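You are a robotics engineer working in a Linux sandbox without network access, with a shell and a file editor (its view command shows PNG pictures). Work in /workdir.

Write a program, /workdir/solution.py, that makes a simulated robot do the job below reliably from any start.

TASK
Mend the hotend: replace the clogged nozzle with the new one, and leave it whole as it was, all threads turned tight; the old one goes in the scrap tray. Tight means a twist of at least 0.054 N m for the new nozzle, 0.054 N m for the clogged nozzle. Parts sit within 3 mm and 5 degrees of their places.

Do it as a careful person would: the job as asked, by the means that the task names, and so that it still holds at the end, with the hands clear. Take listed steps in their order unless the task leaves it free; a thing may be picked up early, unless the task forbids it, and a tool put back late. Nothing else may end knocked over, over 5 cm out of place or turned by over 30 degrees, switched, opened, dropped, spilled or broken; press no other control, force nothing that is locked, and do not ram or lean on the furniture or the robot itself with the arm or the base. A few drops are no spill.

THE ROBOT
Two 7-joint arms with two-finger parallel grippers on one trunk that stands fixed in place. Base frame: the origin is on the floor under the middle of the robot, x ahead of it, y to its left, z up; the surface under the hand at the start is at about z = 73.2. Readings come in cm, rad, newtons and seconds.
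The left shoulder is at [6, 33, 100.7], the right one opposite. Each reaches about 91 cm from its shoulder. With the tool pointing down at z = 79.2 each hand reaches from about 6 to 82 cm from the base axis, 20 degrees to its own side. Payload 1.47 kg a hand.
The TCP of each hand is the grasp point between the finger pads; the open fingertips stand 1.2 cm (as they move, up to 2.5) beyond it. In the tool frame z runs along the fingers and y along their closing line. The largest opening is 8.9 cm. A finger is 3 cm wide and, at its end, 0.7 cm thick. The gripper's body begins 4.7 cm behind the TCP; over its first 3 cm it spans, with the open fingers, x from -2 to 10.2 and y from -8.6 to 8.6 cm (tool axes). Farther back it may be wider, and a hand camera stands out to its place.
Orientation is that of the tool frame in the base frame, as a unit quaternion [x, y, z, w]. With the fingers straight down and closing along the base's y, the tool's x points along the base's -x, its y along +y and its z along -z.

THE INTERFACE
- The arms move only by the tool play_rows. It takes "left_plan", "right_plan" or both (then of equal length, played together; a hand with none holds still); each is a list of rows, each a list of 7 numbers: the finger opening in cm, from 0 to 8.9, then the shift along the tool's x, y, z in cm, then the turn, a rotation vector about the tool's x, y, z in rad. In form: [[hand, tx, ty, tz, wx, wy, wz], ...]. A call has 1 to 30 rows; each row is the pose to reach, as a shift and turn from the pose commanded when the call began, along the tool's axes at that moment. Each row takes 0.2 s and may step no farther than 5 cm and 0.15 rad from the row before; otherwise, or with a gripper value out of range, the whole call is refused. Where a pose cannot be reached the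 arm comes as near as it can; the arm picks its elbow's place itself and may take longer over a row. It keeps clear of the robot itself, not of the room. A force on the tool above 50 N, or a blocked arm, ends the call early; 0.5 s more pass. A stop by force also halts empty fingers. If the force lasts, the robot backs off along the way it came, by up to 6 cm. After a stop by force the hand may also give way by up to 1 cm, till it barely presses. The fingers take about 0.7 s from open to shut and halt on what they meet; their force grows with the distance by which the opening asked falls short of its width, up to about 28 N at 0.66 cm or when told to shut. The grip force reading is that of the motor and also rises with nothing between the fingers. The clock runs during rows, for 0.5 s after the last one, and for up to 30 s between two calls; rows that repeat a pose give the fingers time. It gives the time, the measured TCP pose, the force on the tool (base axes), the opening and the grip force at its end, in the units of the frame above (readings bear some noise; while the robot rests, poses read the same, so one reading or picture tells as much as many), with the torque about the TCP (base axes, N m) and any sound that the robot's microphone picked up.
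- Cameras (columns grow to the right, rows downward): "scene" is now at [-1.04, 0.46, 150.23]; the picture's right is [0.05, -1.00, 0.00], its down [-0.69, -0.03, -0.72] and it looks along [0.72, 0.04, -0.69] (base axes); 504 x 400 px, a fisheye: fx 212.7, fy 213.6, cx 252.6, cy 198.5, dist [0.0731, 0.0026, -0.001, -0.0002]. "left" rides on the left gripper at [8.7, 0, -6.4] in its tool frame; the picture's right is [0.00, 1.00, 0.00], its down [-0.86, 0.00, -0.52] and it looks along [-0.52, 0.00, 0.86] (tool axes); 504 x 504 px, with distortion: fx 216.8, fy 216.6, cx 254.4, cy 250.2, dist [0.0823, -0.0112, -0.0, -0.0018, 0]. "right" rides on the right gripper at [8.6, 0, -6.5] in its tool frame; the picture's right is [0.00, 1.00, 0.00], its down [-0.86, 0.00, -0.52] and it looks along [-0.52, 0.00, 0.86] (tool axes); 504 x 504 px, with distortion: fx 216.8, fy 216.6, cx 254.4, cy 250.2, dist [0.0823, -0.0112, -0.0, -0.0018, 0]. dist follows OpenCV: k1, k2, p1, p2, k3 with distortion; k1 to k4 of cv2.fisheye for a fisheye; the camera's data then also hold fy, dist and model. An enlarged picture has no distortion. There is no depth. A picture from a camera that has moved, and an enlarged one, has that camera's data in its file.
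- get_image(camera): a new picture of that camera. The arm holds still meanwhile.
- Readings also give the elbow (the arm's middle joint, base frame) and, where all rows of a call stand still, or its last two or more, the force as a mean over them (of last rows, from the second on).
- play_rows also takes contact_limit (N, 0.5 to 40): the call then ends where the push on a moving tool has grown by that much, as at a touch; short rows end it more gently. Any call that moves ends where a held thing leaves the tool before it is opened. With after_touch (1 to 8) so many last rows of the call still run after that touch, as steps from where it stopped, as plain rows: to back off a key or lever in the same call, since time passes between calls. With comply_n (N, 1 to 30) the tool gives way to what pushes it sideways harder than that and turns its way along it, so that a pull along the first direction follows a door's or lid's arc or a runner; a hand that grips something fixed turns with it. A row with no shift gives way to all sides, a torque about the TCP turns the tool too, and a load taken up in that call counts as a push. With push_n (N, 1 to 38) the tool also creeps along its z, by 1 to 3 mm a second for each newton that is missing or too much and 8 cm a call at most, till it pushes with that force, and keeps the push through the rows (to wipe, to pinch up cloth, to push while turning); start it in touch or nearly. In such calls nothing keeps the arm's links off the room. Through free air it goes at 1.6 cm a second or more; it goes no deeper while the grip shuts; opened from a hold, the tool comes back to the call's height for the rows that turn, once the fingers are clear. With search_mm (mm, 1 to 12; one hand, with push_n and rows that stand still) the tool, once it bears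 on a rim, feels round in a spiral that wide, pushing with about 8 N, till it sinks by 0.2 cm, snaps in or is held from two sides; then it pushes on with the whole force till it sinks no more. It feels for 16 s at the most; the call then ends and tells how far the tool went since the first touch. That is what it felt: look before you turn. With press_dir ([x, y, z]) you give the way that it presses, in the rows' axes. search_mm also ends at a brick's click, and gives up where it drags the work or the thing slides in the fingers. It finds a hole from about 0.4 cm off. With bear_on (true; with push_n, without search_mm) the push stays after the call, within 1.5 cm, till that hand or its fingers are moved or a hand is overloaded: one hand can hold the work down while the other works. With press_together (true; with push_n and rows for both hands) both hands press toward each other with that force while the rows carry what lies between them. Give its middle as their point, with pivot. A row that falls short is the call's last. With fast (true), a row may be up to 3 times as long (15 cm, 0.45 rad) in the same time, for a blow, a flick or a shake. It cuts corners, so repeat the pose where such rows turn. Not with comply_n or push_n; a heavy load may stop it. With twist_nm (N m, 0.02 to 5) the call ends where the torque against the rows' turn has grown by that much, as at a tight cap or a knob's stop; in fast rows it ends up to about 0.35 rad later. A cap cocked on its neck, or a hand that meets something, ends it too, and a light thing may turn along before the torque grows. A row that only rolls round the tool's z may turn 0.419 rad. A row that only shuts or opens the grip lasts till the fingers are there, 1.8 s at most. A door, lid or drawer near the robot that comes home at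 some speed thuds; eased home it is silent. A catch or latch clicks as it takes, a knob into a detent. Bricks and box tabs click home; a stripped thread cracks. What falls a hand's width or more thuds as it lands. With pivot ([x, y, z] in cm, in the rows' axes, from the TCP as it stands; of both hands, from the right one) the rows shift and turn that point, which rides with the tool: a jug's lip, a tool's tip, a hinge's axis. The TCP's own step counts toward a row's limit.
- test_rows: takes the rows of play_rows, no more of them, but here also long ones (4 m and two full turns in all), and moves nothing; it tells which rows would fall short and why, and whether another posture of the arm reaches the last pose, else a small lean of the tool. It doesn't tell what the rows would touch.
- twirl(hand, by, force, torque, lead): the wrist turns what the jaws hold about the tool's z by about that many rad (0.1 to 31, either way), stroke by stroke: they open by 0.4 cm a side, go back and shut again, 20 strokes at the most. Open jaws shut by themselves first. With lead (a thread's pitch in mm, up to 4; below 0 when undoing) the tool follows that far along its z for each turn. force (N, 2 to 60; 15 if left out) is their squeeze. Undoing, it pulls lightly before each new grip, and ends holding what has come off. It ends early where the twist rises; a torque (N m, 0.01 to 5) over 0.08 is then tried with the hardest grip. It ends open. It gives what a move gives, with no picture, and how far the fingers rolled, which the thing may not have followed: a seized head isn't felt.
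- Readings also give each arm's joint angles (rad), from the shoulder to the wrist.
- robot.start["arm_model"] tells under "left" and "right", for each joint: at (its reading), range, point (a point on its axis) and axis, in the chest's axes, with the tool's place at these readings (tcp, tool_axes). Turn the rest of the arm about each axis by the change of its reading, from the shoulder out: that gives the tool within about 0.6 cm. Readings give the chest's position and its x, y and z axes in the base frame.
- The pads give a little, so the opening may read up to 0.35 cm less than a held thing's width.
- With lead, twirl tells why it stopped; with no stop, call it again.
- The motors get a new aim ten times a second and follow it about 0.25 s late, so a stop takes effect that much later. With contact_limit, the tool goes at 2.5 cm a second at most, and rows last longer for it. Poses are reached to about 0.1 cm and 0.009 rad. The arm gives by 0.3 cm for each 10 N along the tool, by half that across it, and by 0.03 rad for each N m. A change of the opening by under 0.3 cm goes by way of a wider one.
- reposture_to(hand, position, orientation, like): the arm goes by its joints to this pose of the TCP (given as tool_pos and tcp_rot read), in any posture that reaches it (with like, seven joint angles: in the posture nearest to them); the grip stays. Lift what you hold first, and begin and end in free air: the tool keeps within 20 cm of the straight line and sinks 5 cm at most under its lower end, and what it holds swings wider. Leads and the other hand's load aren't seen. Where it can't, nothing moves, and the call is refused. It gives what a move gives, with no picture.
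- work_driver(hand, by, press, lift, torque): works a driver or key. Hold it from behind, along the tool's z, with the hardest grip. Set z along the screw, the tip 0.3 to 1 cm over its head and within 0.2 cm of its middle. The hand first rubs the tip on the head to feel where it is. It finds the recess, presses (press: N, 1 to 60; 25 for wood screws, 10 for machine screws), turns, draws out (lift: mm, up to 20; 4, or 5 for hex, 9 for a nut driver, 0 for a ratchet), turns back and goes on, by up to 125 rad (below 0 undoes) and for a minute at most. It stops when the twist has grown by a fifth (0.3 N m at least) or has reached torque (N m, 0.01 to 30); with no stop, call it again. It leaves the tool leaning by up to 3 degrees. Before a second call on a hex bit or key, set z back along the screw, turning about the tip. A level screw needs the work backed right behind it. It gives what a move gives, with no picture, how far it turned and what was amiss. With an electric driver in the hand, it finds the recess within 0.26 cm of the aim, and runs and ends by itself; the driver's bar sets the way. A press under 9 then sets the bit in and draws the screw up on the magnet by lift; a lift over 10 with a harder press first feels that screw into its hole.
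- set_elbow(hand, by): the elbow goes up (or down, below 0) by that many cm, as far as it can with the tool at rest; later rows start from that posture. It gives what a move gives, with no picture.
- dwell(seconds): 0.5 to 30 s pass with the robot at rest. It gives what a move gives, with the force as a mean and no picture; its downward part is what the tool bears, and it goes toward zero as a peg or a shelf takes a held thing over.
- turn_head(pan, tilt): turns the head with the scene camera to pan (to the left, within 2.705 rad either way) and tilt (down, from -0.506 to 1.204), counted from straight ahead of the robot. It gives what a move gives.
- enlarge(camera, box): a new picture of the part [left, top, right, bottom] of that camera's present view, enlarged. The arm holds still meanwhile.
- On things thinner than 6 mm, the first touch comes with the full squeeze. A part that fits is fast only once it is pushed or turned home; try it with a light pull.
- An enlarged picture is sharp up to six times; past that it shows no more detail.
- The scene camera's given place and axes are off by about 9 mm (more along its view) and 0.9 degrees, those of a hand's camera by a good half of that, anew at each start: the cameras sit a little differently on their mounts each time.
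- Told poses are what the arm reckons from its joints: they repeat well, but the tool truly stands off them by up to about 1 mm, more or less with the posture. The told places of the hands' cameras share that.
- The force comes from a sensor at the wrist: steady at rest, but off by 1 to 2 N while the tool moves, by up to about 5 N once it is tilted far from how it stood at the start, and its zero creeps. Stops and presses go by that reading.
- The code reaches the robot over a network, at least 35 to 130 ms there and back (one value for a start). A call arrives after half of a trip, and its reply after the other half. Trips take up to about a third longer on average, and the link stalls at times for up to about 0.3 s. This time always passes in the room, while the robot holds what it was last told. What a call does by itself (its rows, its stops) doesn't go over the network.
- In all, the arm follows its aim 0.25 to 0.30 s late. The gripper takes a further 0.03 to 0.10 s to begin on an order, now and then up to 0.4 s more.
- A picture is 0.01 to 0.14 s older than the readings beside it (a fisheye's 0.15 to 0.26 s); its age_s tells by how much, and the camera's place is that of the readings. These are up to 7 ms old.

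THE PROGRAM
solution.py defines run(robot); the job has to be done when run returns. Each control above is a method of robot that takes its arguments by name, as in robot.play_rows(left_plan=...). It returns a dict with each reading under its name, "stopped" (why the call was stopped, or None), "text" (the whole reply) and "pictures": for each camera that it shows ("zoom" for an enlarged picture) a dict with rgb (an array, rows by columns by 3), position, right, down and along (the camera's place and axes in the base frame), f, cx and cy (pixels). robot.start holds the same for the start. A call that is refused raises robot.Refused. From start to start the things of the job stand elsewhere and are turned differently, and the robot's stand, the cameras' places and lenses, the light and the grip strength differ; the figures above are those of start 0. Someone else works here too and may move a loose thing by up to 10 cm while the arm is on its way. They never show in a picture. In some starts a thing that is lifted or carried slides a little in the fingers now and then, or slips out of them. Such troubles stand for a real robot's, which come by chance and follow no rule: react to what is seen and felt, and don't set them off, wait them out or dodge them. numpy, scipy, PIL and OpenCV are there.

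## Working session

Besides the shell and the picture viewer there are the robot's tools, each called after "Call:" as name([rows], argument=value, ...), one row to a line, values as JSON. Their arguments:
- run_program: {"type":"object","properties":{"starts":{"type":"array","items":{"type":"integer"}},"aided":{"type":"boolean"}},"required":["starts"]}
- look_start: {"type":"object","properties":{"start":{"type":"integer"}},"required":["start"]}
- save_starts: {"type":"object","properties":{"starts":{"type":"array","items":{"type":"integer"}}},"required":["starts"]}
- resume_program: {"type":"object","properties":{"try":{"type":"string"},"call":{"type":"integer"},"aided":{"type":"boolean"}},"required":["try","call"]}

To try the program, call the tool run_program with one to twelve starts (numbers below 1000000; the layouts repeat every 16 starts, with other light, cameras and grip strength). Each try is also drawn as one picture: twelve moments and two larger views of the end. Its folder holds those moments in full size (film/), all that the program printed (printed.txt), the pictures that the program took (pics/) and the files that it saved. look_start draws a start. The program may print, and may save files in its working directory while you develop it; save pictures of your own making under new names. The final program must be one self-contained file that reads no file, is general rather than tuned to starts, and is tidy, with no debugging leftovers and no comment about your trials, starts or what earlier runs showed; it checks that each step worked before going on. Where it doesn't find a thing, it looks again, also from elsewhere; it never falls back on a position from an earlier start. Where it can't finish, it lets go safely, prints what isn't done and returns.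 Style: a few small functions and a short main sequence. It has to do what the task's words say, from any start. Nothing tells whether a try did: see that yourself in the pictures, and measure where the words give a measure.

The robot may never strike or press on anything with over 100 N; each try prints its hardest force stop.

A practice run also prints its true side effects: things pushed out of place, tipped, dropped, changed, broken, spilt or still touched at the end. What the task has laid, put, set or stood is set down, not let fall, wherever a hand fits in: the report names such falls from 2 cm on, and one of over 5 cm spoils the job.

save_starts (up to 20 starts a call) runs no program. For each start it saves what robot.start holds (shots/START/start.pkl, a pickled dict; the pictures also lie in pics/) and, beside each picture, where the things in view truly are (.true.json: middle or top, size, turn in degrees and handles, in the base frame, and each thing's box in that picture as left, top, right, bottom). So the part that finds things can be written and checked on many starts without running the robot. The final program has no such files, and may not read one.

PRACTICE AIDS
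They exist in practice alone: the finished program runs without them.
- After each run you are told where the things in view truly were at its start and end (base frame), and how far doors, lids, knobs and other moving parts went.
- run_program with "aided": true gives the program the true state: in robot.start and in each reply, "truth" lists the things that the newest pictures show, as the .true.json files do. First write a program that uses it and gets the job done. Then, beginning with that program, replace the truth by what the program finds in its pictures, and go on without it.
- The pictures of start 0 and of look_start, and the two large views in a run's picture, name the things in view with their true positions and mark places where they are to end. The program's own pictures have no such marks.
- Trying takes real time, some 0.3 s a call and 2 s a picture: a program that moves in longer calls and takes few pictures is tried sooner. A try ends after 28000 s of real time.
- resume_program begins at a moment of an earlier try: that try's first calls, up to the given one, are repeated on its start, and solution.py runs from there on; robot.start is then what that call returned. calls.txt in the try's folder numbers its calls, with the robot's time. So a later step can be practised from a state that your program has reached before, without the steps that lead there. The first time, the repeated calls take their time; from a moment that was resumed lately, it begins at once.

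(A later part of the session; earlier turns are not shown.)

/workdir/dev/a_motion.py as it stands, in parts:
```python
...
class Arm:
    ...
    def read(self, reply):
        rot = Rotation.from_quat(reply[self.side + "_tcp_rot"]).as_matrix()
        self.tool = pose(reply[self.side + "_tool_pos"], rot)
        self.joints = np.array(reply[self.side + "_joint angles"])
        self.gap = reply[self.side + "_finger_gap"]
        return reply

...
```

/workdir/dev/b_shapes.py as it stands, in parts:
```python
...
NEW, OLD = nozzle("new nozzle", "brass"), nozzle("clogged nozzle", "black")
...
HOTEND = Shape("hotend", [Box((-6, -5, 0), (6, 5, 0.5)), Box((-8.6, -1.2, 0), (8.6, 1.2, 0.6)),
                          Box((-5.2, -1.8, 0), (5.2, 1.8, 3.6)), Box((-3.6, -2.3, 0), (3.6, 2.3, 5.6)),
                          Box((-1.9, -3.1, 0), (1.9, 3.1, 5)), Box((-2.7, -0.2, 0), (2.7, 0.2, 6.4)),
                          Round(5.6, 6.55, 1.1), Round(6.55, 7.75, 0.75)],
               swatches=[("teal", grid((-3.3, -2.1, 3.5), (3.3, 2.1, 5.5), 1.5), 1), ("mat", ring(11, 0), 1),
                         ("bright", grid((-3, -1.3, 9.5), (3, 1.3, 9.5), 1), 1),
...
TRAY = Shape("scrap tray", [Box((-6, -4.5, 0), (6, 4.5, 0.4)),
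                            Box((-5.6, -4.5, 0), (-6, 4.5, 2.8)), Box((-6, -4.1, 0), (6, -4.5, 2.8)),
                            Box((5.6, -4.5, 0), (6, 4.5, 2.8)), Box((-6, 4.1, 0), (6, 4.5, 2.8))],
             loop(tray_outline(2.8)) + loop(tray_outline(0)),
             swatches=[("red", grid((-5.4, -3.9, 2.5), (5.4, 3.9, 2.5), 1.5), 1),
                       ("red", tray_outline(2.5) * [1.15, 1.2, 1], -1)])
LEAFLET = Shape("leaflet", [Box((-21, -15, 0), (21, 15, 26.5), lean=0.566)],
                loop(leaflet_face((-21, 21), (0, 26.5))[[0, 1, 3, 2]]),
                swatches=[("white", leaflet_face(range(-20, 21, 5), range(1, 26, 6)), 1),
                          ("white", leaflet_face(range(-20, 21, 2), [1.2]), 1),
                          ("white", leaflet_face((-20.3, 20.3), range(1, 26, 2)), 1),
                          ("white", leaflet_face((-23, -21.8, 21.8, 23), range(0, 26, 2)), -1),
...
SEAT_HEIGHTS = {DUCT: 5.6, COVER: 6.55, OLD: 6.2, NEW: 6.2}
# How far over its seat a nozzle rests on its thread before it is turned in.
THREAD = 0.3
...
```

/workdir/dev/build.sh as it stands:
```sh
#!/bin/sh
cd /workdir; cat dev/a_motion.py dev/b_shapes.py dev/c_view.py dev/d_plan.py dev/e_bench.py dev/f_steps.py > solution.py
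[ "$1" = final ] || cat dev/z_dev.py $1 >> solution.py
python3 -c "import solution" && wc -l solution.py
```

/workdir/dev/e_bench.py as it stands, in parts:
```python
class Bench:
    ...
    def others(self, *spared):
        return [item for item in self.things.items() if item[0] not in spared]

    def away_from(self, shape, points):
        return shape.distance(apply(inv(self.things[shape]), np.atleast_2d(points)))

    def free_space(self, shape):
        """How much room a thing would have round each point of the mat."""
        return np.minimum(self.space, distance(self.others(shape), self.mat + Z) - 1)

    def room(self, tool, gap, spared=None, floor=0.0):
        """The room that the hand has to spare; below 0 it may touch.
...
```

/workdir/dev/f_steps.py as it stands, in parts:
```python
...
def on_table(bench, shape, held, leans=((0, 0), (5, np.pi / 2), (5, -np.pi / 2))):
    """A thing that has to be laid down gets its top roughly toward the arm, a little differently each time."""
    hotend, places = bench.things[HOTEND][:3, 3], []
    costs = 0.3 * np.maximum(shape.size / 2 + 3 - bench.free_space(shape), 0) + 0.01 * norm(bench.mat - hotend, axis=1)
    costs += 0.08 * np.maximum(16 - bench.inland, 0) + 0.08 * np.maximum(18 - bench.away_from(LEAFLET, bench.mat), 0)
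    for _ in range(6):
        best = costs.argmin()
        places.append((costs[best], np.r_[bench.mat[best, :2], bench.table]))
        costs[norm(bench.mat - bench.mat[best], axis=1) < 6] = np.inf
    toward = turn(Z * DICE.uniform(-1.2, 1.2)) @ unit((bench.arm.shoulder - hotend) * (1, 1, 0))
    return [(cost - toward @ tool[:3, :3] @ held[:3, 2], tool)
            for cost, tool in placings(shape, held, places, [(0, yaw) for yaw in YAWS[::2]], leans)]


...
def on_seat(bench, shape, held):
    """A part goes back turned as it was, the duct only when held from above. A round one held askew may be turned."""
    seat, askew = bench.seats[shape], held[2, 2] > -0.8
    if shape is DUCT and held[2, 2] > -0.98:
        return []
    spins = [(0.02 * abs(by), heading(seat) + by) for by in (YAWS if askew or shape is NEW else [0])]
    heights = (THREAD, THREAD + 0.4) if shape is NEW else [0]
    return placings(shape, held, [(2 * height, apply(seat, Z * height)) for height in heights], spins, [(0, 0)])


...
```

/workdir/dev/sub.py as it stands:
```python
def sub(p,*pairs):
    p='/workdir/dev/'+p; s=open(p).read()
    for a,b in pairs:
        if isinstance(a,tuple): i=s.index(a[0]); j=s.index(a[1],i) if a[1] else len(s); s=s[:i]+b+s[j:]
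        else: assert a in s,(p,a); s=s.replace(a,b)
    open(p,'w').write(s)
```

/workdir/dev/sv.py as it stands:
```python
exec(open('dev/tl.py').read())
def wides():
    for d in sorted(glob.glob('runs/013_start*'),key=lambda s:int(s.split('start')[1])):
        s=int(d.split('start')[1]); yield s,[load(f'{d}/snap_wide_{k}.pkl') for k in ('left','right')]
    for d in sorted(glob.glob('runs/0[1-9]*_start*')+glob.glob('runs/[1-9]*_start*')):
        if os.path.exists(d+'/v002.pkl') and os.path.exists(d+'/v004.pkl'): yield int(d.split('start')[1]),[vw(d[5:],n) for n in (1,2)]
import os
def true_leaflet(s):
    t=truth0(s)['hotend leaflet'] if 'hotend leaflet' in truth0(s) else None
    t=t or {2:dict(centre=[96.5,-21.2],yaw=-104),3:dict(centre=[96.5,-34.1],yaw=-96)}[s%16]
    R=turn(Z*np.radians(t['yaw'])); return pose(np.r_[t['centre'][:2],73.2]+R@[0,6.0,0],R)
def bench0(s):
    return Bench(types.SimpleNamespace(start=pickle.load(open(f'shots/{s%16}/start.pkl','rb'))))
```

View /tmp/a.png

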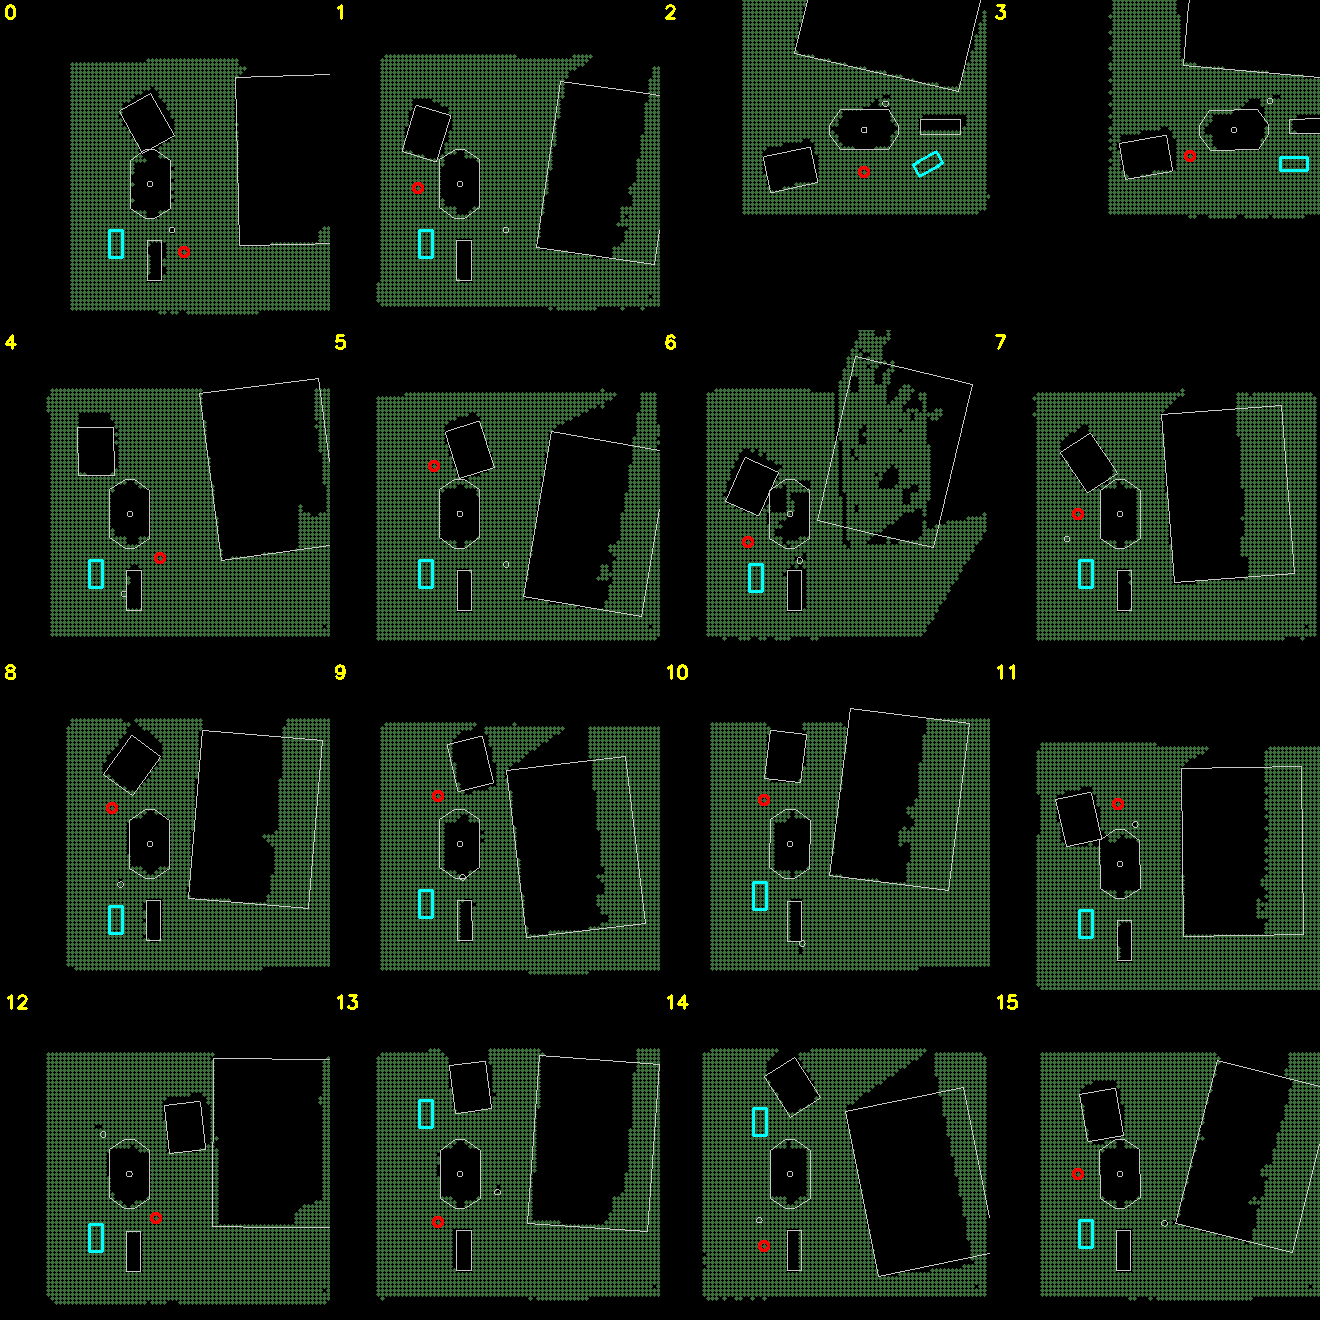

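```bash
cd /workdir; python3 - <<'E'
exec(open('dev/sub.py').read())
sub('f_steps.py',
(('    """A thing that has to be laid down gets', "    for _ in range(6):"), '''    """Well in from the edge and off other things. If laid down, with its top toward the arm, never twice alike."""
    hotend, places = bench.things[HOTEND][:3, 3], []
    costs = 0.3 * np.maximum(shape.size / 2 + 3.5 - bench.free_space(shape), 0)
    costs += 0.08 * np.maximum(16 - bench.inland, 0) + 0.01 * norm(bench.mat - hotend, axis=1)
    for other, _ in bench.others(shape):
        costs += 0.1 * np.maximum(BERTHS.get(other, 0) - bench.away_from(other, bench.mat), 0)
'''))
sub('b_shapes.py', ("# How far over its seat", "# How far from these things others are set down, where there is room.\nBERTHS = {LEAFLET: 18, TRAY: 10, NEW: 9}\n# How far over its seat"))
E
python3 dev/places.py
```

```text
0 | [43.  6.] edge 11 free 8 room 4.7 | [53.  8.] edge 9 free 6 room 1.9
1 | [43. 11.] edge 12 free 8 room 4.7 | [55. 13.] edge 10 free 5 room 0.9
2 | [ 63. -32.] edge 11 free 8 room 4.6 | [ 62. -16.] edge 10 free 6 room 3.3
3 | [ 64. -42.] edge 13 free 8 room 4.7 | [ 62. -29.] edge 11 free 6 room 2.6
4 | [44. 12.] edge 10 free 8 room 4.6 | [48. -5.] edge 19 free 6 room 2.4
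5 | [43. 11.] edge 12 free 8 room 4.7 | [67. 13.] edge 10 free 6 room 3.9
6 | [43. 11.] edge 12 free 8 room 4.7 | [39. -7.] edge 11 free 7 room 4.7
7 | [43. 11.] edge 12 free 8 room 4.0 | [49.  7.] edge 16 free 4 room 0.9
8 | [39.  7.] edge 11 free 9 room 3.2 | [60.  8.] edge 10 free 5 room 1.1
9 | [43. 11.] edge 11 free 8 room 4.7 | [69. 12.] edge 10 free 6 room 3.2
10 | [43. 11.] edge 11 free 8 room 4.7 | [63. 13.] edge 9 free 6 room 3.6
11 | [38. 11.] edge 12 free 8 room 4.7 | [48. 13.] edge 10 free 6 room 2.2
12 | [43. 11.] edge 12 free 8 room 4.6 | [53. 14.] edge 9 free 6 room 1.9
13 | [43. 11.] edge 12 free 8 room 4.7 | [69. 12.] edge 11 free 6 room 3.3
14 | [72. 14.] edge 10 free 8 room 4.6 | [59. 13.] edge 11 free 6 room 3.3
15 | [43. 11.] edge 11 free 8 room 4.7 | [57. 13.] edge 9 free 5 room 3.3
```

View /tmp/a.png

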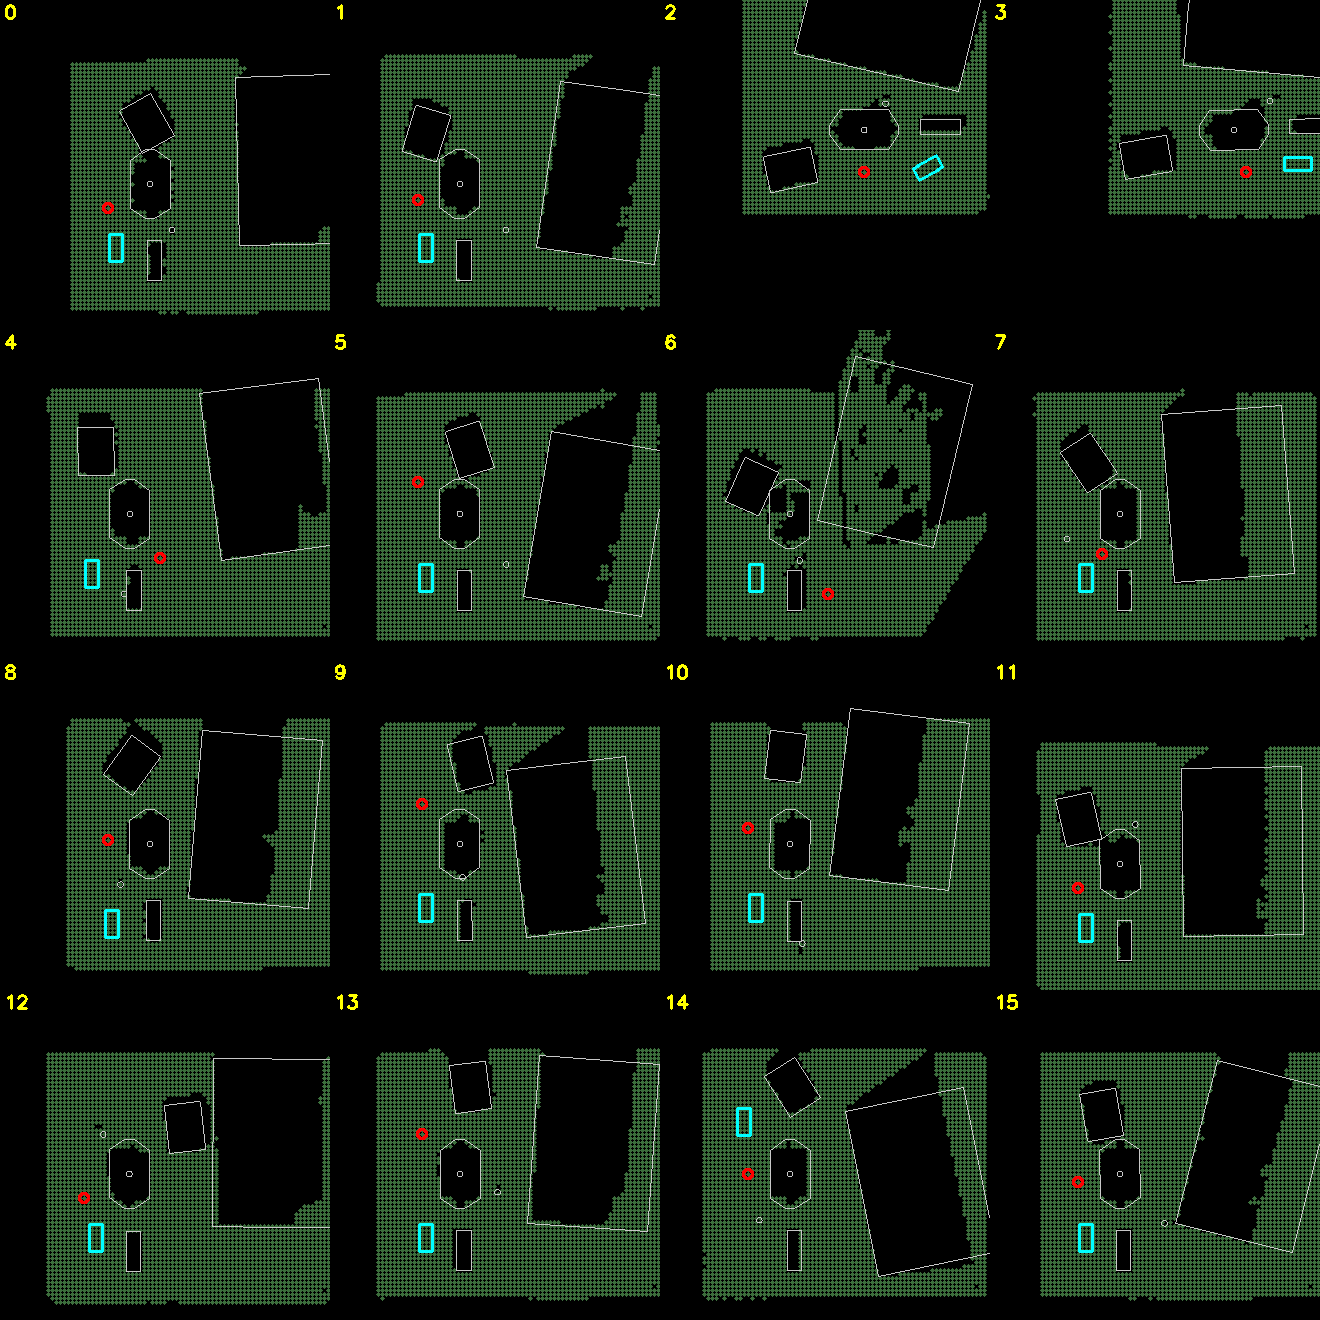

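```bash
cd /workdir; python3 - <<'E'
exec(open('dev/sub.py').read())
sub('f_steps.py',
("""    costs = 0.3 * np.maximum(shape.size / 2 + 3.5 - bench.free_space(shape), 0)
""", """    wanted = shape.size / 2 + 3.5 if held[2, 2] < SQUARE else 10
    costs = 0.3 * np.maximum(wanted - bench.free_space(shape), 0)
"""),
("held[2, 2] > -0.98:", "held[2, 2] > SQUARE:"))
sub('a_motion.py', ("DICE = ", "# A thing is held from above if the cosine between its axis and the tool's is below this.\nSQUARE = -0.98\nDICE = "))
E
cat dev/x_drop.py; dev/build.sh dev/x_drop.py
```

```text
_rng = np.random.default_rng(int(time.time() * 1000) % 2**31); _dropped = []
_check = Bench.check_load
def _maybe(b):
    if b.load and _dropped.count(b.load) < 1 and len(_dropped) < 4 and _rng.random() < 0.09:
        _dropped.append(b.load); log('XXXX drop', b.load.name, b.arm.tool[:3, 3], _ori(b.arm.tool))
        b.arm.grip(b.load.open); b.arm.move(shifted(b.arm.tool, Z * 2.5)); b.arm.grip(0)
    _check(b)
Bench.check_load = _maybe
1269 solution.py
```

Call:
run_program(starts=[1,2,6,7,8,12], aided=true)

```text
start 1: the program ran to its end; ended at 676 s after 272 calls; force stops 0; side effects: none; picture: runs/044_start1/film.png
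truly, at the start (base frame, cm): new nozzle middle [47.6, -9.0, 74.9], turned -52.0 degrees; heater cover middle [59.0, 2.5, 81.0], turned -180.0 degrees; fan duct middle [59.0, 2.5, 80.8], turned -180.0 degrees; clogged nozzle middle [59.0, 2.5, 81.2], turned 180.0 degrees; scrap top [72.0, 11.0, 73.6], turned 163.0 degrees; hotend leaflet middle [62.6, -28.7, 86.5], turned 171.0 degrees; scrap tray middle [72.0, 11.0, 74.6], turned 163.0 degrees
truly, at the end (base frame, cm): new nozzle middle [59.0, 2.5, 81.2], turned -96.0 degrees; heater cover middle [59.0, 2.5, 81.0], turned -180.0 degrees; fan duct middle [59.0, 2.5, 80.8], turned -180.0 degrees; clogged nozzle middle [73.0, 11.6, 75.3], turned -122.0 degrees; scrap top [72.0, 10.9, 73.6], turned 163.0 degrees; scrap tray middle [72.0, 10.9, 74.6], turned 163.0 degrees; hotend leaflet middle [62.6, -28.7, 86.5], turned 171.0 degrees
Setback: the fan duct slipped out of the fingers.
Setback: the new nozzle slipped out of the fingers.
The hotend is mended.

start 2: the program ran to its end; ended at 631 s after 279 calls; force stops 0; side effects: none; picture: runs/044_start2/film.png
truly, at the start (base frame, cm): new nozzle middle [79.4, -21.3, 74.9], turned -131.0 degrees; heater cover middle [72.5, -16.0, 81.0], turned -90.0 degrees; fan duct middle [72.5, -16.0, 80.8], turned -90.0 degrees; scrap top [63.0, 2.6, 73.6], turned -78.0 degrees; scrap tray middle [63.0, 2.6, 74.6], turned -78.0 degrees
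truly, at the end (base frame, cm): new nozzle middle [72.5, -16.0, 81.2], turned -127.0 degrees; heater cover middle [72.5, -16.0, 81.0], turned -89.0 degrees; fan duct middle [72.5, -16.0, 80.8], turned -90.0 degrees; clogged nozzle middle [64.1, 2.0, 75.3], turned -2.0 degrees; scrap top [63.0, 2.6, 73.6], turned -78.0 degrees; scrap tray middle [63.0, 2.6, 74.6], turned -78.0 degrees; hotend leaflet middle [96.5, -21.2, 86.5], turned -104.0 degrees
Setback: the heater cover slipped out of the fingers.
The hotend is mended.

start 6: the program ran to its end; ended at 602 s after 261 calls; force stops 0; side effects: none; picture: runs/044_start6/film.png
truly, at the start (base frame, cm): new nozzle middle [47.6, 0.3, 74.9], turned 148.0 degrees; heater cover middle [59.0, 2.5, 81.0], turned -180.0 degrees; fan duct middle [59.0, 2.5, 80.8], turned -180.0 degrees; clogged nozzle middle [59.0, 2.5, 81.2], turned -180.0 degrees; scrap top [66.1, 12.2, 73.6], turned 158.0 degrees; hotend leaflet middle [72.4, -19.6, 86.5], turned -176.0 degrees; scrap tray middle [66.1, 12.2, 74.6], turned 158.0 degrees
truly, at the end (base frame, cm): new nozzle middle [59.0, 2.5, 81.2], turned 150.0 degrees; heater cover middle [59.0, 2.5, 81.0], turned -169.0 degrees; fan duct middle [59.0, 2.5, 80.8], turned 180.0 degrees; clogged nozzle middle [67.2, 12.8, 75.3], turned -121.0 degrees; scrap top [66.1, 12.2, 73.6], turned 158.0 degrees; scrap tray middle [66.1, 12.2, 74.6], turned 158.0 degrees; hotend leaflet middle [72.4, -19.6, 86.5], turned -176.0 degrees
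Setback: the heater cover slipped out of the fingers.
Setback: the fan duct slipped out of the fingers.
The hotend is mended.

start 7: the program ran to its end; ended at 609 s after 269 calls; force stops 0; side effects: none; picture: runs/044_start7/film.png
truly, at the start (base frame, cm): new nozzle middle [53.2, 14.9, 74.9], turned -121.0 degrees; heater cover middle [59.0, 2.5, 81.0], turned -180.0 degrees; fan duct middle [59.0, 2.5, 80.8], turned -180.0 degrees; clogged nozzle middle [59.0, 2.5, 81.2], turned 180.0 degrees; scrap top [72.3, 10.3, 73.6], turned -147.0 degrees; hotend leaflet middle [63.7, -18.7, 86.5], turned -176.0 degrees
truly, at the end (base frame, cm): new nozzle middle [59.0, 2.5, 81.2], turned -117.0 degrees; heater cover middle [59.0, 2.5, 81.0], turned 180.0 degrees; fan duct middle [59.0, 2.5, 80.8], turned 180.0 degrees; clogged nozzle middle [70.2, 6.9, 74.3], turned -176.0 degrees; scrap top [72.3, 10.3, 73.6], turned -147.0 degrees; hotend leaflet middle [63.7, -18.7, 86.5], turned -176.0 degrees; scrap tray middle [72.3, 10.3, 74.6], turned -147.0 degrees; terminal plug middle [98.2, 1.7, 75.0], turned 180.0 degrees
Setback: the fan duct slipped out of the fingers.
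Setback: the clogged nozzle slipped out of the fingers.
The hotend is mended.

start 8: the program ran to its end; ended at 785 s after 303 calls; force stops 0; side effects: none; picture: runs/044_start8/film.png
truly, at the start (base frame, cm): new nozzle middle [49.2, 5.1, 74.9], turned -44.0 degrees; heater cover middle [59.0, -2.5, 81.0], turned -180.0 degrees; fan duct middle [59.0, -2.5, 80.8], turned -180.0 degrees; clogged nozzle middle [59.0, -2.5, 81.2], turned -180.0 degrees; scrap top [79.1, 1.9, 73.6], turned 145.0 degrees; hotend leaflet middle [65.9, -23.4, 86.5], turned 176.0 degrees
truly, at the end (base frame, cm): new nozzle middle [59.0, -2.5, 81.2], turned 152.0 degrees; heater cover middle [59.0, -2.5, 81.0], turned -180.0 degrees; fan duct middle [59.0, -2.5, 80.8], turned -180.0 degrees; clogged nozzle middle [75.6, 2.8, 74.3], turned 59.0 degrees; scrap top [79.1, 1.8, 73.6], turned 145.0 degrees; hotend leaflet middle [65.9, -23.4, 86.5], turned 176.0 degrees; scrap tray middle [79.1, 1.8, 74.6], turned 145.0 degrees; terminal plug middle [98.2, -3.3, 75.0], turned -180.0 degrees
Setback: the heater cover slipped out of the fingers.
Setback: the new nozzle slipped out of the fingers.
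The hotend is mended.

start 12: the program ran to its end; ended at 730 s after 315 calls; force stops 0; side effects: none; picture: runs/044_start12/film.png
truly, at the start (base frame, cm): new nozzle middle [70.6, 10.4, 74.9], turned 133.0 degrees; heater cover middle [59.0, 2.5, 81.0], turned -180.0 degrees; fan duct middle [59.0, 2.5, 80.8], turned -180.0 degrees; clogged nozzle middle [59.0, 2.5, 81.2], turned -180.0 degrees; scrap top [71.3, -11.4, 73.6], turned -174.0 degrees; hotend leaflet middle [67.6, -28.5, 86.5], turned -180.0 degrees
truly, at the end (base frame, cm): new nozzle middle [59.0, 2.5, 81.2], turned 179.0 degrees; heater cover middle [59.0, 2.5, 81.0], turned -180.0 degrees; fan duct middle [59.0, 2.5, 80.8], turned 179.0 degrees; clogged nozzle middle [67.8, -10.4, 74.3], turned -92.0 degrees; scrap top [71.3, -11.4, 73.6], turned -174.0 degrees; scrap tray middle [71.3, -11.4, 74.6], turned -174.0 degrees; hotend leaflet middle [67.6, -28.5, 86.5], turned -180.0 degrees; terminal plug middle [98.2, 1.7, 75.0], turned -180.0 degrees
Setback: the heater cover slipped out of the fingers.
Setback: the new nozzle slipped out of the fingers.
Setback: the fan duct slipped out of the fingers.
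The hotend is mended.
```

```bash
cd /workdir; cat dev/x_lay.py; echo; cat dev/x_toss.py; dev/build.sh dev/x_lay.py
```

```text
def mess(bench, shape):
    global upright_on_table
    log('XXXX lay', shape.name); bench.locate(shape)
    place = functools.partial(on_table, leans=[(0, np.pi / 2), (0, -np.pi / 2)])
    keep, upright_on_table = upright_on_table, place
    try: put(bench, take(bench, shape, place))
    finally: upright_on_table = keep
    log('XXXX flip', shape.name)
    bench.things[shape] = bench.locate(shape) @ pose(2 * shape.middle, turn(X * np.pi))
    bench.look_in_hand = lambda: None; bench.still_there = lambda s: True
    try: put(bench, take(bench, shape, upright_on_table))
    finally: del bench.look_in_hand, bench.still_there
    return True
mess.__name__ = 'mess'
STEPS[3:3] = [('mess', mess, DUCT), ('mess', mess, COVER)]

_rng = np.random.default_rng(int(time.time() * 1000) % 2**31); _done = set()
def toss(bench, shape, k):
    if k in _done:
        ok = bring(bench, shape, on_table)
        if ok: log('XXXX recovered', shape.name)
        return ok
    bench.locate(shape); place = take(bench, shape, on_seat)
    goal = bench.choose(place(bench, shape, bench.held), (shape.width, shape.open), squeeze=0.4)
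    goal = shifted(goal, Z * HOVER); f = _rng.uniform(0.15, 0.85)
    ja, jb = bench.arm.joints, bench.arm.posture(goal); j = ja + f * (jb - ja); T = bench.arm.chain(j)[0]
    for up in (0, 2, 4, 6, 9):
        if bench.room(shifted(T, Z * up), bench.arm.gap, floor=3) > .5: break
    bench.go(shifted(T, Z * up)); _done.add(k)
    log('XXXX drop', shape.name, bench.arm.tool[:3, 3], _ori(bench.arm.tool))
    b = bench; b.arm.grip(b.load.open); b.arm.move(shifted(b.arm.tool, Z * 2.5)); b.arm.grip(0)
    t = DBG['truth'].get(shape.name)
    bench.check_load()
toss.__name__ = 'toss'
STEPS[3:3] = [('toss', toss, s, i) for i, s in enumerate((NEW, DUCT, NEW, COVER))]
1276 solution.py
```

Call:
run_program(starts=[3,6,9,11,14], aided=true)

```text
start 3: the program crashed; ended at 420 s after 189 calls; force stops 0; side effects: ph duct is still touched; picture: runs/045_start3/film.png
truly, at the start (base frame, cm): new nozzle middle [79.9, -35.2, 74.9], turned 117.0 degrees; heater cover middle [72.5, -26.0, 81.0], turned -90.0 degrees; fan duct middle [72.5, -26.0, 80.8], turned -90.0 degrees; scrap top [66.3, -3.8, 73.6], turned -81.0 degrees; flat fuse middle [68.3, 16.0, 75.0], turned 0.0 degrees; scrap tray middle [66.3, -3.8, 74.6], turned -81.0 degrees; flat fuse middle [68.3, 22.0, 75.0], turned 0.0 degrees; terminal plug middle [73.3, 13.2, 75.0], turned -90.0 degrees; terminal plug middle [73.3, 19.0, 74.9], turned -90.0 degrees; terminal plug middle [73.3, 24.8, 74.9], turned -90.0 degrees
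truly, at the end (base frame, cm): new nozzle middle [79.9, -35.2, 74.9], turned 117.0 degrees; heater cover middle [62.0, -22.0, 74.4], turned -90.0 degrees; fan duct middle [61.0, -43.1, 81.1], turned 120.0 degrees; clogged nozzle middle [67.4, -4.6, 75.3], turned -2.0 degrees; scrap top [66.3, -3.8, 73.6], turned -81.0 degrees; hotend leaflet middle [96.5, -34.1, 86.5], turned -96.0 degrees; scrap tray middle [66.3, -3.8, 74.6], turned -81.0 degrees
Setback: the fan duct has moved.
Traceback (most recent call last):
  File "solution.py", line 1261, in run
    _run(Spy(robot)); log('end')
    ~~~~^^^^^^^^^^^^
  File "solution.py", line 1181, in run
    insist(bench, *left[0][1:])
    ~~~~~~^^^^^^^^^^^^^^^^^^^^^
  File "solution.py", line 1198, in new
    t = time.process_time(); r = old(*a, **k); DBG['dt'] = time.process_time() - t
                                 ~~~^^^^^^^^^
  File "solution.py", line 1161, in insist
    if step(bench, *arguments):
       ~~~~^^^^^^^^^^^^^^^^^^^
  File "solution.py", line 1272, in mess
    try: put(bench, take(bench, shape, upright_on_table))
         ~~~^^^^^^^^^^^^^^^^^^^^^^^^^^^^^^^^^^^^^^^^^^^^^
  File "solution.py", line 1044, in put
    elif bench.look_in_hand() < 0.12:
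         ^^^^^^^^^^^^^^^^^^^^^^^^^^^
TypeError: '<' not supported between instances of 'NoneType' and 'float'

start 6: the program crashed; ended at 396 s after 179 calls; force stops 0; side effects: ph duct is still touched; picture: runs/045_start6/film.png
truly, at the start (base frame, cm): new nozzle middle [47.6, 0.3, 74.9], turned 148.0 degrees; heater cover middle [59.0, 2.5, 81.0], turned -180.0 degrees; fan duct middle [59.0, 2.5, 80.8], turned -180.0 degrees; clogged nozzle middle [59.0, 2.5, 81.2], turned -180.0 degrees; scrap top [66.1, 12.2, 73.6], turned 158.0 degrees; hotend leaflet middle [72.4, -19.6, 86.5], turned -176.0 degrees; scrap tray middle [66.1, 12.2, 74.6], turned 158.0 degrees
truly, at the end (base frame, cm): new nozzle middle [47.6, 0.3, 74.9], turned 148.0 degrees; heater cover middle [52.0, 14.0, 74.4], turned -162.0 degrees; fan duct middle [40.1, 14.0, 81.3], turned 120.0 degrees; clogged nozzle middle [67.3, 12.9, 75.3], turned 60.0 degrees; scrap top [66.2, 12.2, 73.6], turned 158.0 degrees; scrap tray middle [66.2, 12.2, 74.6], turned 158.0 degrees
Traceback (most recent call last):
  File "solution.py", line 1261, in run
    _run(Spy(robot)); log('end')
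    ~~~~^^^^^^^^^^^^
  File "solution.py", line 1181, in run
    insist(bench, *left[0][1:])
    ~~~~~~^^^^^^^^^^^^^^^^^^^^^
  File "solution.py", line 1198, in new
    t = time.process_time(); r = old(*a, **k); DBG['dt'] = time.process_time() - t
                                 ~~~^^^^^^^^^
  File "solution.py", line 1161, in insist
    if step(bench, *arguments):
       ~~~~^^^^^^^^^^^^^^^^^^^
  File "solution.py", line 1272, in mess
    try: put(bench, take(bench, shape, upright_on_table))
         ~~~^^^^^^^^^^^^^^^^^^^^^^^^^^^^^^^^^^^^^^^^^^^^^
  File "solution.py", line 1044, in put
    elif bench.look_in_hand() < 0.12:
         ^^^^^^^^^^^^^^^^^^^^^^^^^^^
TypeError: '<' not supported between instances of 'NoneType' and 'float'

start 9: the program crashed; ended at 400 s after 179 calls; force stops 0; side effects: ph duct is still touched; picture: runs/045_start9/film.png
truly, at the start (base frame, cm): new nozzle middle [50.9, 2.1, 75.3], turned -98.0 degrees; heater cover middle [59.0, 2.5, 81.0], turned -180.0 degrees; fan duct middle [59.0, 2.5, 80.8], turned -180.0 degrees; clogged nozzle middle [59.0, 2.5, 81.2], turned -180.0 degrees; scrap top [79.5, 0.0, 73.6], turned -167.0 degrees; hotend leaflet middle [58.6, -20.4, 86.5], turned -173.0 degrees
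truly, at the end (base frame, cm): new nozzle middle [50.9, 2.1, 75.3], turned -98.0 degrees; heater cover middle [69.0, 12.0, 74.4], turned 179.0 degrees; fan duct middle [42.0, 13.9, 81.2], turned 120.0 degrees; clogged nozzle middle [77.6, 0.0, 74.3], turned -159.0 degrees; scrap top [79.5, 0.0, 73.6], turned -167.0 degrees; hotend leaflet middle [58.6, -20.4, 86.5], turned -173.0 degrees; scrap tray middle [79.5, 0.0, 74.6], turned -167.0 degrees
Traceback (most recent call last):
  File "solution.py", line 1261, in run
    _run(Spy(robot)); log('end')
    ~~~~^^^^^^^^^^^^
  File "solution.py", line 1181, in run
    insist(bench, *left[0][1:])
    ~~~~~~^^^^^^^^^^^^^^^^^^^^^
  File "solution.py", line 1198, in new
    t = time.process_time(); r = old(*a, **k); DBG['dt'] = time.process_time() - t
                                 ~~~^^^^^^^^^
  File "solution.py", line 1161, in insist
    if step(bench, *arguments):
       ~~~~^^^^^^^^^^^^^^^^^^^
  File "solution.py", line 1272, in mess
    try: put(bench, take(bench, shape, upright_on_table))
         ~~~^^^^^^^^^^^^^^^^^^^^^^^^^^^^^^^^^^^^^^^^^^^^^
  File "solution.py", line 1044, in put
    elif bench.look_in_hand() < 0.12:
         ^^^^^^^^^^^^^^^^^^^^^^^^^^^
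TypeError: '<' not supported between instances of 'NoneType' and 'float'

start 11: the program crashed; ended at 390 s after 179 calls; force stops 0; side effects: ph duct is still touched; picture: runs/045_start11/film.png
truly, at the start (base frame, cm): new nozzle middle [64.3, -1.0, 74.9], turned 27.0 degrees; heater cover middle [54.0, 2.5, 81.0], turned -180.0 degrees; fan duct middle [54.0, 2.5, 80.8], turned -180.0 degrees; clogged nozzle middle [54.0, 2.5, 81.2], turned 180.0 degrees; scrap top [65.4, 12.8, 73.6], turned -168.0 degrees; hotend leaflet middle [57.9, -22.2, 86.5], turned -179.0 degrees; scrap tray middle [65.4, 12.8, 74.6], turned -168.0 degrees
truly, at the end (base frame, cm): new nozzle middle [64.3, -1.0, 74.9], turned 27.0 degrees; heater cover middle [48.1, 13.0, 74.4], turned -180.0 degrees; fan duct middle [36.0, 14.0, 81.2], turned 120.0 degrees; clogged nozzle middle [64.8, 11.7, 75.3], turned -62.0 degrees; scrap top [65.4, 12.8, 73.6], turned -168.0 degrees; scrap tray middle [65.4, 12.8, 74.6], turned -168.0 degrees; hotend leaflet middle [57.9, -22.2, 86.5], turned -179.0 degrees
Traceback (most recent call last):
  File "solution.py", line 1261, in run
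    _run(Spy(robot)); log('end')
    ~~~~^^^^^^^^^^^^
  File "solution.py", line 1181, in run
    insist(bench, *left[0][1:])
    ~~~~~~^^^^^^^^^^^^^^^^^^^^^
  File "solution.py", line 1198, in new
    t = time.process_time(); r = old(*a, **k); DBG['dt'] = time.process_time() - t
                                 ~~~^^^^^^^^^
  File "solution.py", line 1161, in insist
    if step(bench, *arguments):
       ~~~~^^^^^^^^^^^^^^^^^^^
  File "solution.py", line 1272, in mess
    try: put(bench, take(bench, shape, upright_on_table))
         ~~~^^^^^^^^^^^^^^^^^^^^^^^^^^^^^^^^^^^^^^^^^^^^^
  File "solution.py", line 1044, in put
    elif bench.look_in_hand() < 0.12:
         ^^^^^^^^^^^^^^^^^^^^^^^^^^^
TypeError: '<' not supported between instances of 'NoneType' and 'float'

start 14: the program crashed; ended at 407 s after 176 calls; force stops 0; side effects: ph duct is still touched; picture: runs/045_start14/film.png
truly, at the start (base frame, cm): new nozzle middle [47.7, 10.6, 74.9], turned 149.0 degrees; heater cover middle [59.0, 2.5, 81.0], turned -180.0 degrees; fan duct middle [59.0, 2.5, 80.8], turned -180.0 degrees; scrap top [81.2, 2.0, 73.6], turned -148.0 degrees; hotend leaflet middle [56.0, -24.5, 86.5], turned -169.0 degrees
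truly, at the end (base frame, cm): new nozzle middle [47.7, 10.6, 74.9], turned 149.0 degrees; heater cover middle [59.0, 13.0, 74.4], turned -150.0 degrees; fan duct middle [37.0, 14.9, 81.1], turned 120.0 degrees; clogged nozzle middle [79.1, 1.7, 74.3], turned -120.0 degrees; scrap top [81.2, 2.0, 73.6], turned -148.0 degrees; hotend leaflet middle [56.0, -24.5, 86.5], turned -169.0 degrees
Traceback (most recent call last):
  File "solution.py", line 1261, in run
    _run(Spy(robot)); log('end')
    ~~~~^^^^^^^^^^^^
  File "solution.py", line 1181, in run
    insist(bench, *left[0][1:])
    ~~~~~~^^^^^^^^^^^^^^^^^^^^^
  File "solution.py", line 1198, in new
    t = time.process_time(); r = old(*a, **k); DBG['dt'] = time.process_time() - t
                                 ~~~^^^^^^^^^
  File "solution.py", line 1161, in insist
    if step(bench, *arguments):
       ~~~~^^^^^^^^^^^^^^^^^^^
  File "solution.py", line 1272, in mess
    try: put(bench, take(bench, shape, upright_on_table))
         ~~~^^^^^^^^^^^^^^^^^^^^^^^^^^^^^^^^^^^^^^^^^^^^^
  File "solution.py", line 1044, in put
    elif bench.look_in_hand() < 0.12:
         ^^^^^^^^^^^^^^^^^^^^^^^^^^^
TypeError: '<' not supported between instances of 'NoneType' and 'float'
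```

```bash
cd /workdir; sed -i 's/lambda: None/lambda: 0/' dev/x_lay.py dev/x_lay1.py; dev/build.sh dev/x_lay.py
```

```text
1276 solution.py
```

Call:
run_program(starts=[3,6,9,11,14], aided=true)

```text
start 3: the program ran to its end; ended at 972 s after 417 calls; force stops 0; side effects: none; picture: runs/046_start3/film.png
truly, at the start (base frame, cm): new nozzle middle [79.9, -35.2, 74.9], turned 117.0 degrees; heater cover middle [72.5, -26.0, 81.0], turned -90.0 degrees; fan duct middle [72.5, -26.0, 80.8], turned -90.0 degrees; scrap top [66.3, -3.8, 73.6], turned -81.0 degrees; flat fuse middle [68.3, 16.0, 75.0], turned 0.0 degrees; scrap tray middle [66.3, -3.8, 74.6], turned -81.0 degrees; flat fuse middle [68.3, 22.0, 75.0], turned 0.0 degrees; terminal plug middle [73.3, 13.2, 75.0], turned -90.0 degrees; terminal plug middle [73.3, 19.0, 74.9], turned -90.0 degrees; terminal plug middle [73.3, 24.8, 74.9], turned -90.0 degrees
truly, at the end (base frame, cm): new nozzle middle [72.5, -26.0, 81.2], turned 122.0 degrees; heater cover middle [72.5, -26.0, 81.0], turned -162.0 degrees; fan duct middle [72.5, -26.0, 80.8], turned -90.0 degrees; clogged nozzle middle [67.6, -4.5, 75.3], turned 30.0 degrees; scrap top [66.3, -3.8, 73.6], turned -81.0 degrees; hotend leaflet middle [96.5, -34.1, 86.5], turned -96.0 degrees; scrap tray middle [66.3, -3.8, 74.6], turned -81.0 degrees; terminal plug middle [73.3, 13.2, 75.0], turned -90.0 degrees
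Setback: the fan duct has moved.
The hotend is mended.

start 6: the program ran to its end; ended at 986 s after 434 calls; force stops 0; side effects: none; picture: runs/046_start6/film.png
truly, at the start (base frame, cm): new nozzle middle [47.6, 0.3, 74.9], turned 148.0 degrees; heater cover middle [59.0, 2.5, 81.0], turned -180.0 degrees; fan duct middle [59.0, 2.5, 80.8], turned -180.0 degrees; clogged nozzle middle [59.0, 2.5, 81.2], turned -180.0 degrees; scrap top [66.1, 12.2, 73.6], turned 158.0 degrees; hotend leaflet middle [72.4, -19.6, 86.5], turned -176.0 degrees; scrap tray middle [66.1, 12.2, 74.6], turned 158.0 degrees
truly, at the end (base frame, cm): new nozzle middle [59.0, 2.5, 81.2], turned 151.0 degrees; heater cover middle [59.0, 2.5, 81.0], turned 166.0 degrees; fan duct middle [59.0, 2.5, 80.8], turned 0.0 degrees; clogged nozzle middle [67.1, 12.8, 75.3], turned -121.0 degrees; scrap top [66.1, 12.2, 73.6], turned 158.0 degrees; scrap tray middle [66.1, 12.2, 74.6], turned 158.0 degrees; hotend leaflet middle [72.4, -19.6, 86.5], turned -176.0 degrees; terminal plug middle [98.2, 1.7, 75.0], turned -180.0 degrees
Setback: the fan duct slipped out of the fingers.
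Setback: the fan duct slipped out of the fingers.
The hotend is mended.

start 9: the program ran to its end; ended at 958 s after 403 calls; force stops 0; side effects: none; picture: runs/046_start9/film.png
truly, at the start (base frame, cm): new nozzle middle [50.9, 2.1, 75.3], turned -98.0 degrees; heater cover middle [59.0, 2.5, 81.0], turned -180.0 degrees; fan duct middle [59.0, 2.5, 80.8], turned -180.0 degrees; clogged nozzle middle [59.0, 2.5, 81.2], turned -180.0 degrees; scrap top [79.5, 0.0, 73.6], turned -167.0 degrees; hotend leaflet middle [58.6, -20.4, 86.5], turned -173.0 degrees
truly, at the end (base frame, cm): new nozzle middle [59.0, 2.5, 81.2], turned -94.0 degrees; heater cover middle [59.0, 2.5, 81.0], turned 61.0 degrees; fan duct middle [59.0, 2.5, 80.8], turned 180.0 degrees; clogged nozzle middle [77.1, -0.1, 74.3], turned -169.0 degrees; scrap top [79.5, 0.0, 73.6], turned -167.0 degrees; hotend leaflet middle [58.6, -20.4, 86.5], turned -173.0 degrees; scrap tray middle [79.5, 0.0, 74.6], turned -167.0 degrees; terminal plug middle [98.2, 1.7, 75.0], turned -180.0 degrees
The hotend is mended.

start 11: the program ran to its end; ended at 934 s after 394 calls; force stops 0; side effects: none; picture: runs/046_start11/film.png
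truly, at the start (base frame, cm): new nozzle middle [64.3, -1.0, 74.9], turned 27.0 degrees; heater cover middle [54.0, 2.5, 81.0], turned -180.0 degrees; fan duct middle [54.0, 2.5, 80.8], turned -180.0 degrees; clogged nozzle middle [54.0, 2.5, 81.2], turned 180.0 degrees; scrap top [65.4, 12.8, 73.6], turned -168.0 degrees; hotend leaflet middle [57.9, -22.2, 86.5], turned -179.0 degrees; scrap tray middle [65.4, 12.8, 74.6], turned -168.0 degrees
truly, at the end (base frame, cm): new nozzle middle [54.0, 2.5, 81.2], turned 29.0 degrees; heater cover middle [54.0, 2.5, 81.0], turned 26.0 degrees; fan duct middle [54.0, 2.5, 80.8], turned 180.0 degrees; clogged nozzle middle [64.4, 13.6, 75.3], turned -61.0 degrees; scrap top [65.4, 12.8, 73.6], turned -168.0 degrees; scrap tray middle [65.4, 12.8, 74.6], turned -168.0 degrees; hotend leaflet middle [57.9, -22.2, 86.5], turned -179.0 degrees; terminal plug middle [93.2, 1.7, 75.0], turned 180.0 degrees
The hotend is mended.

start 14: the program ran to its end; ended at 998 s after 462 calls; force stops 0; side effects: none; picture: runs/046_start14/film.png
truly, at the start (base frame, cm): new nozzle middle [47.7, 10.6, 74.9], turned 149.0 degrees; heater cover middle [59.0, 2.5, 81.0], turned -180.0 degrees; fan duct middle [59.0, 2.5, 80.8], turned -180.0 degrees; scrap top [81.2, 2.0, 73.6], turned -148.0 degrees; hotend leaflet middle [56.0, -24.5, 86.5], turned -169.0 degrees
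truly, at the end (base frame, cm): new nozzle middle [59.0, 2.5, 81.2], turned 140.0 degrees; heater cover middle [59.0, 2.5, 81.0], turned 150.0 degrees; fan duct middle [59.0, 2.5, 80.8], turned 0.0 degrees; clogged nozzle middle [80.4, 1.4, 74.3], turned -129.0 degrees; scrap top [81.2, 2.0, 73.6], turned -148.0 degrees; scrap tray middle [81.2, 2.0, 74.6], turned -148.0 degrees; hotend leaflet middle [56.0, -24.5, 86.5], turned -169.0 degrees; terminal plug middle [98.2, 1.7, 75.0], turned -180.0 degrees
The hotend is mended.
```

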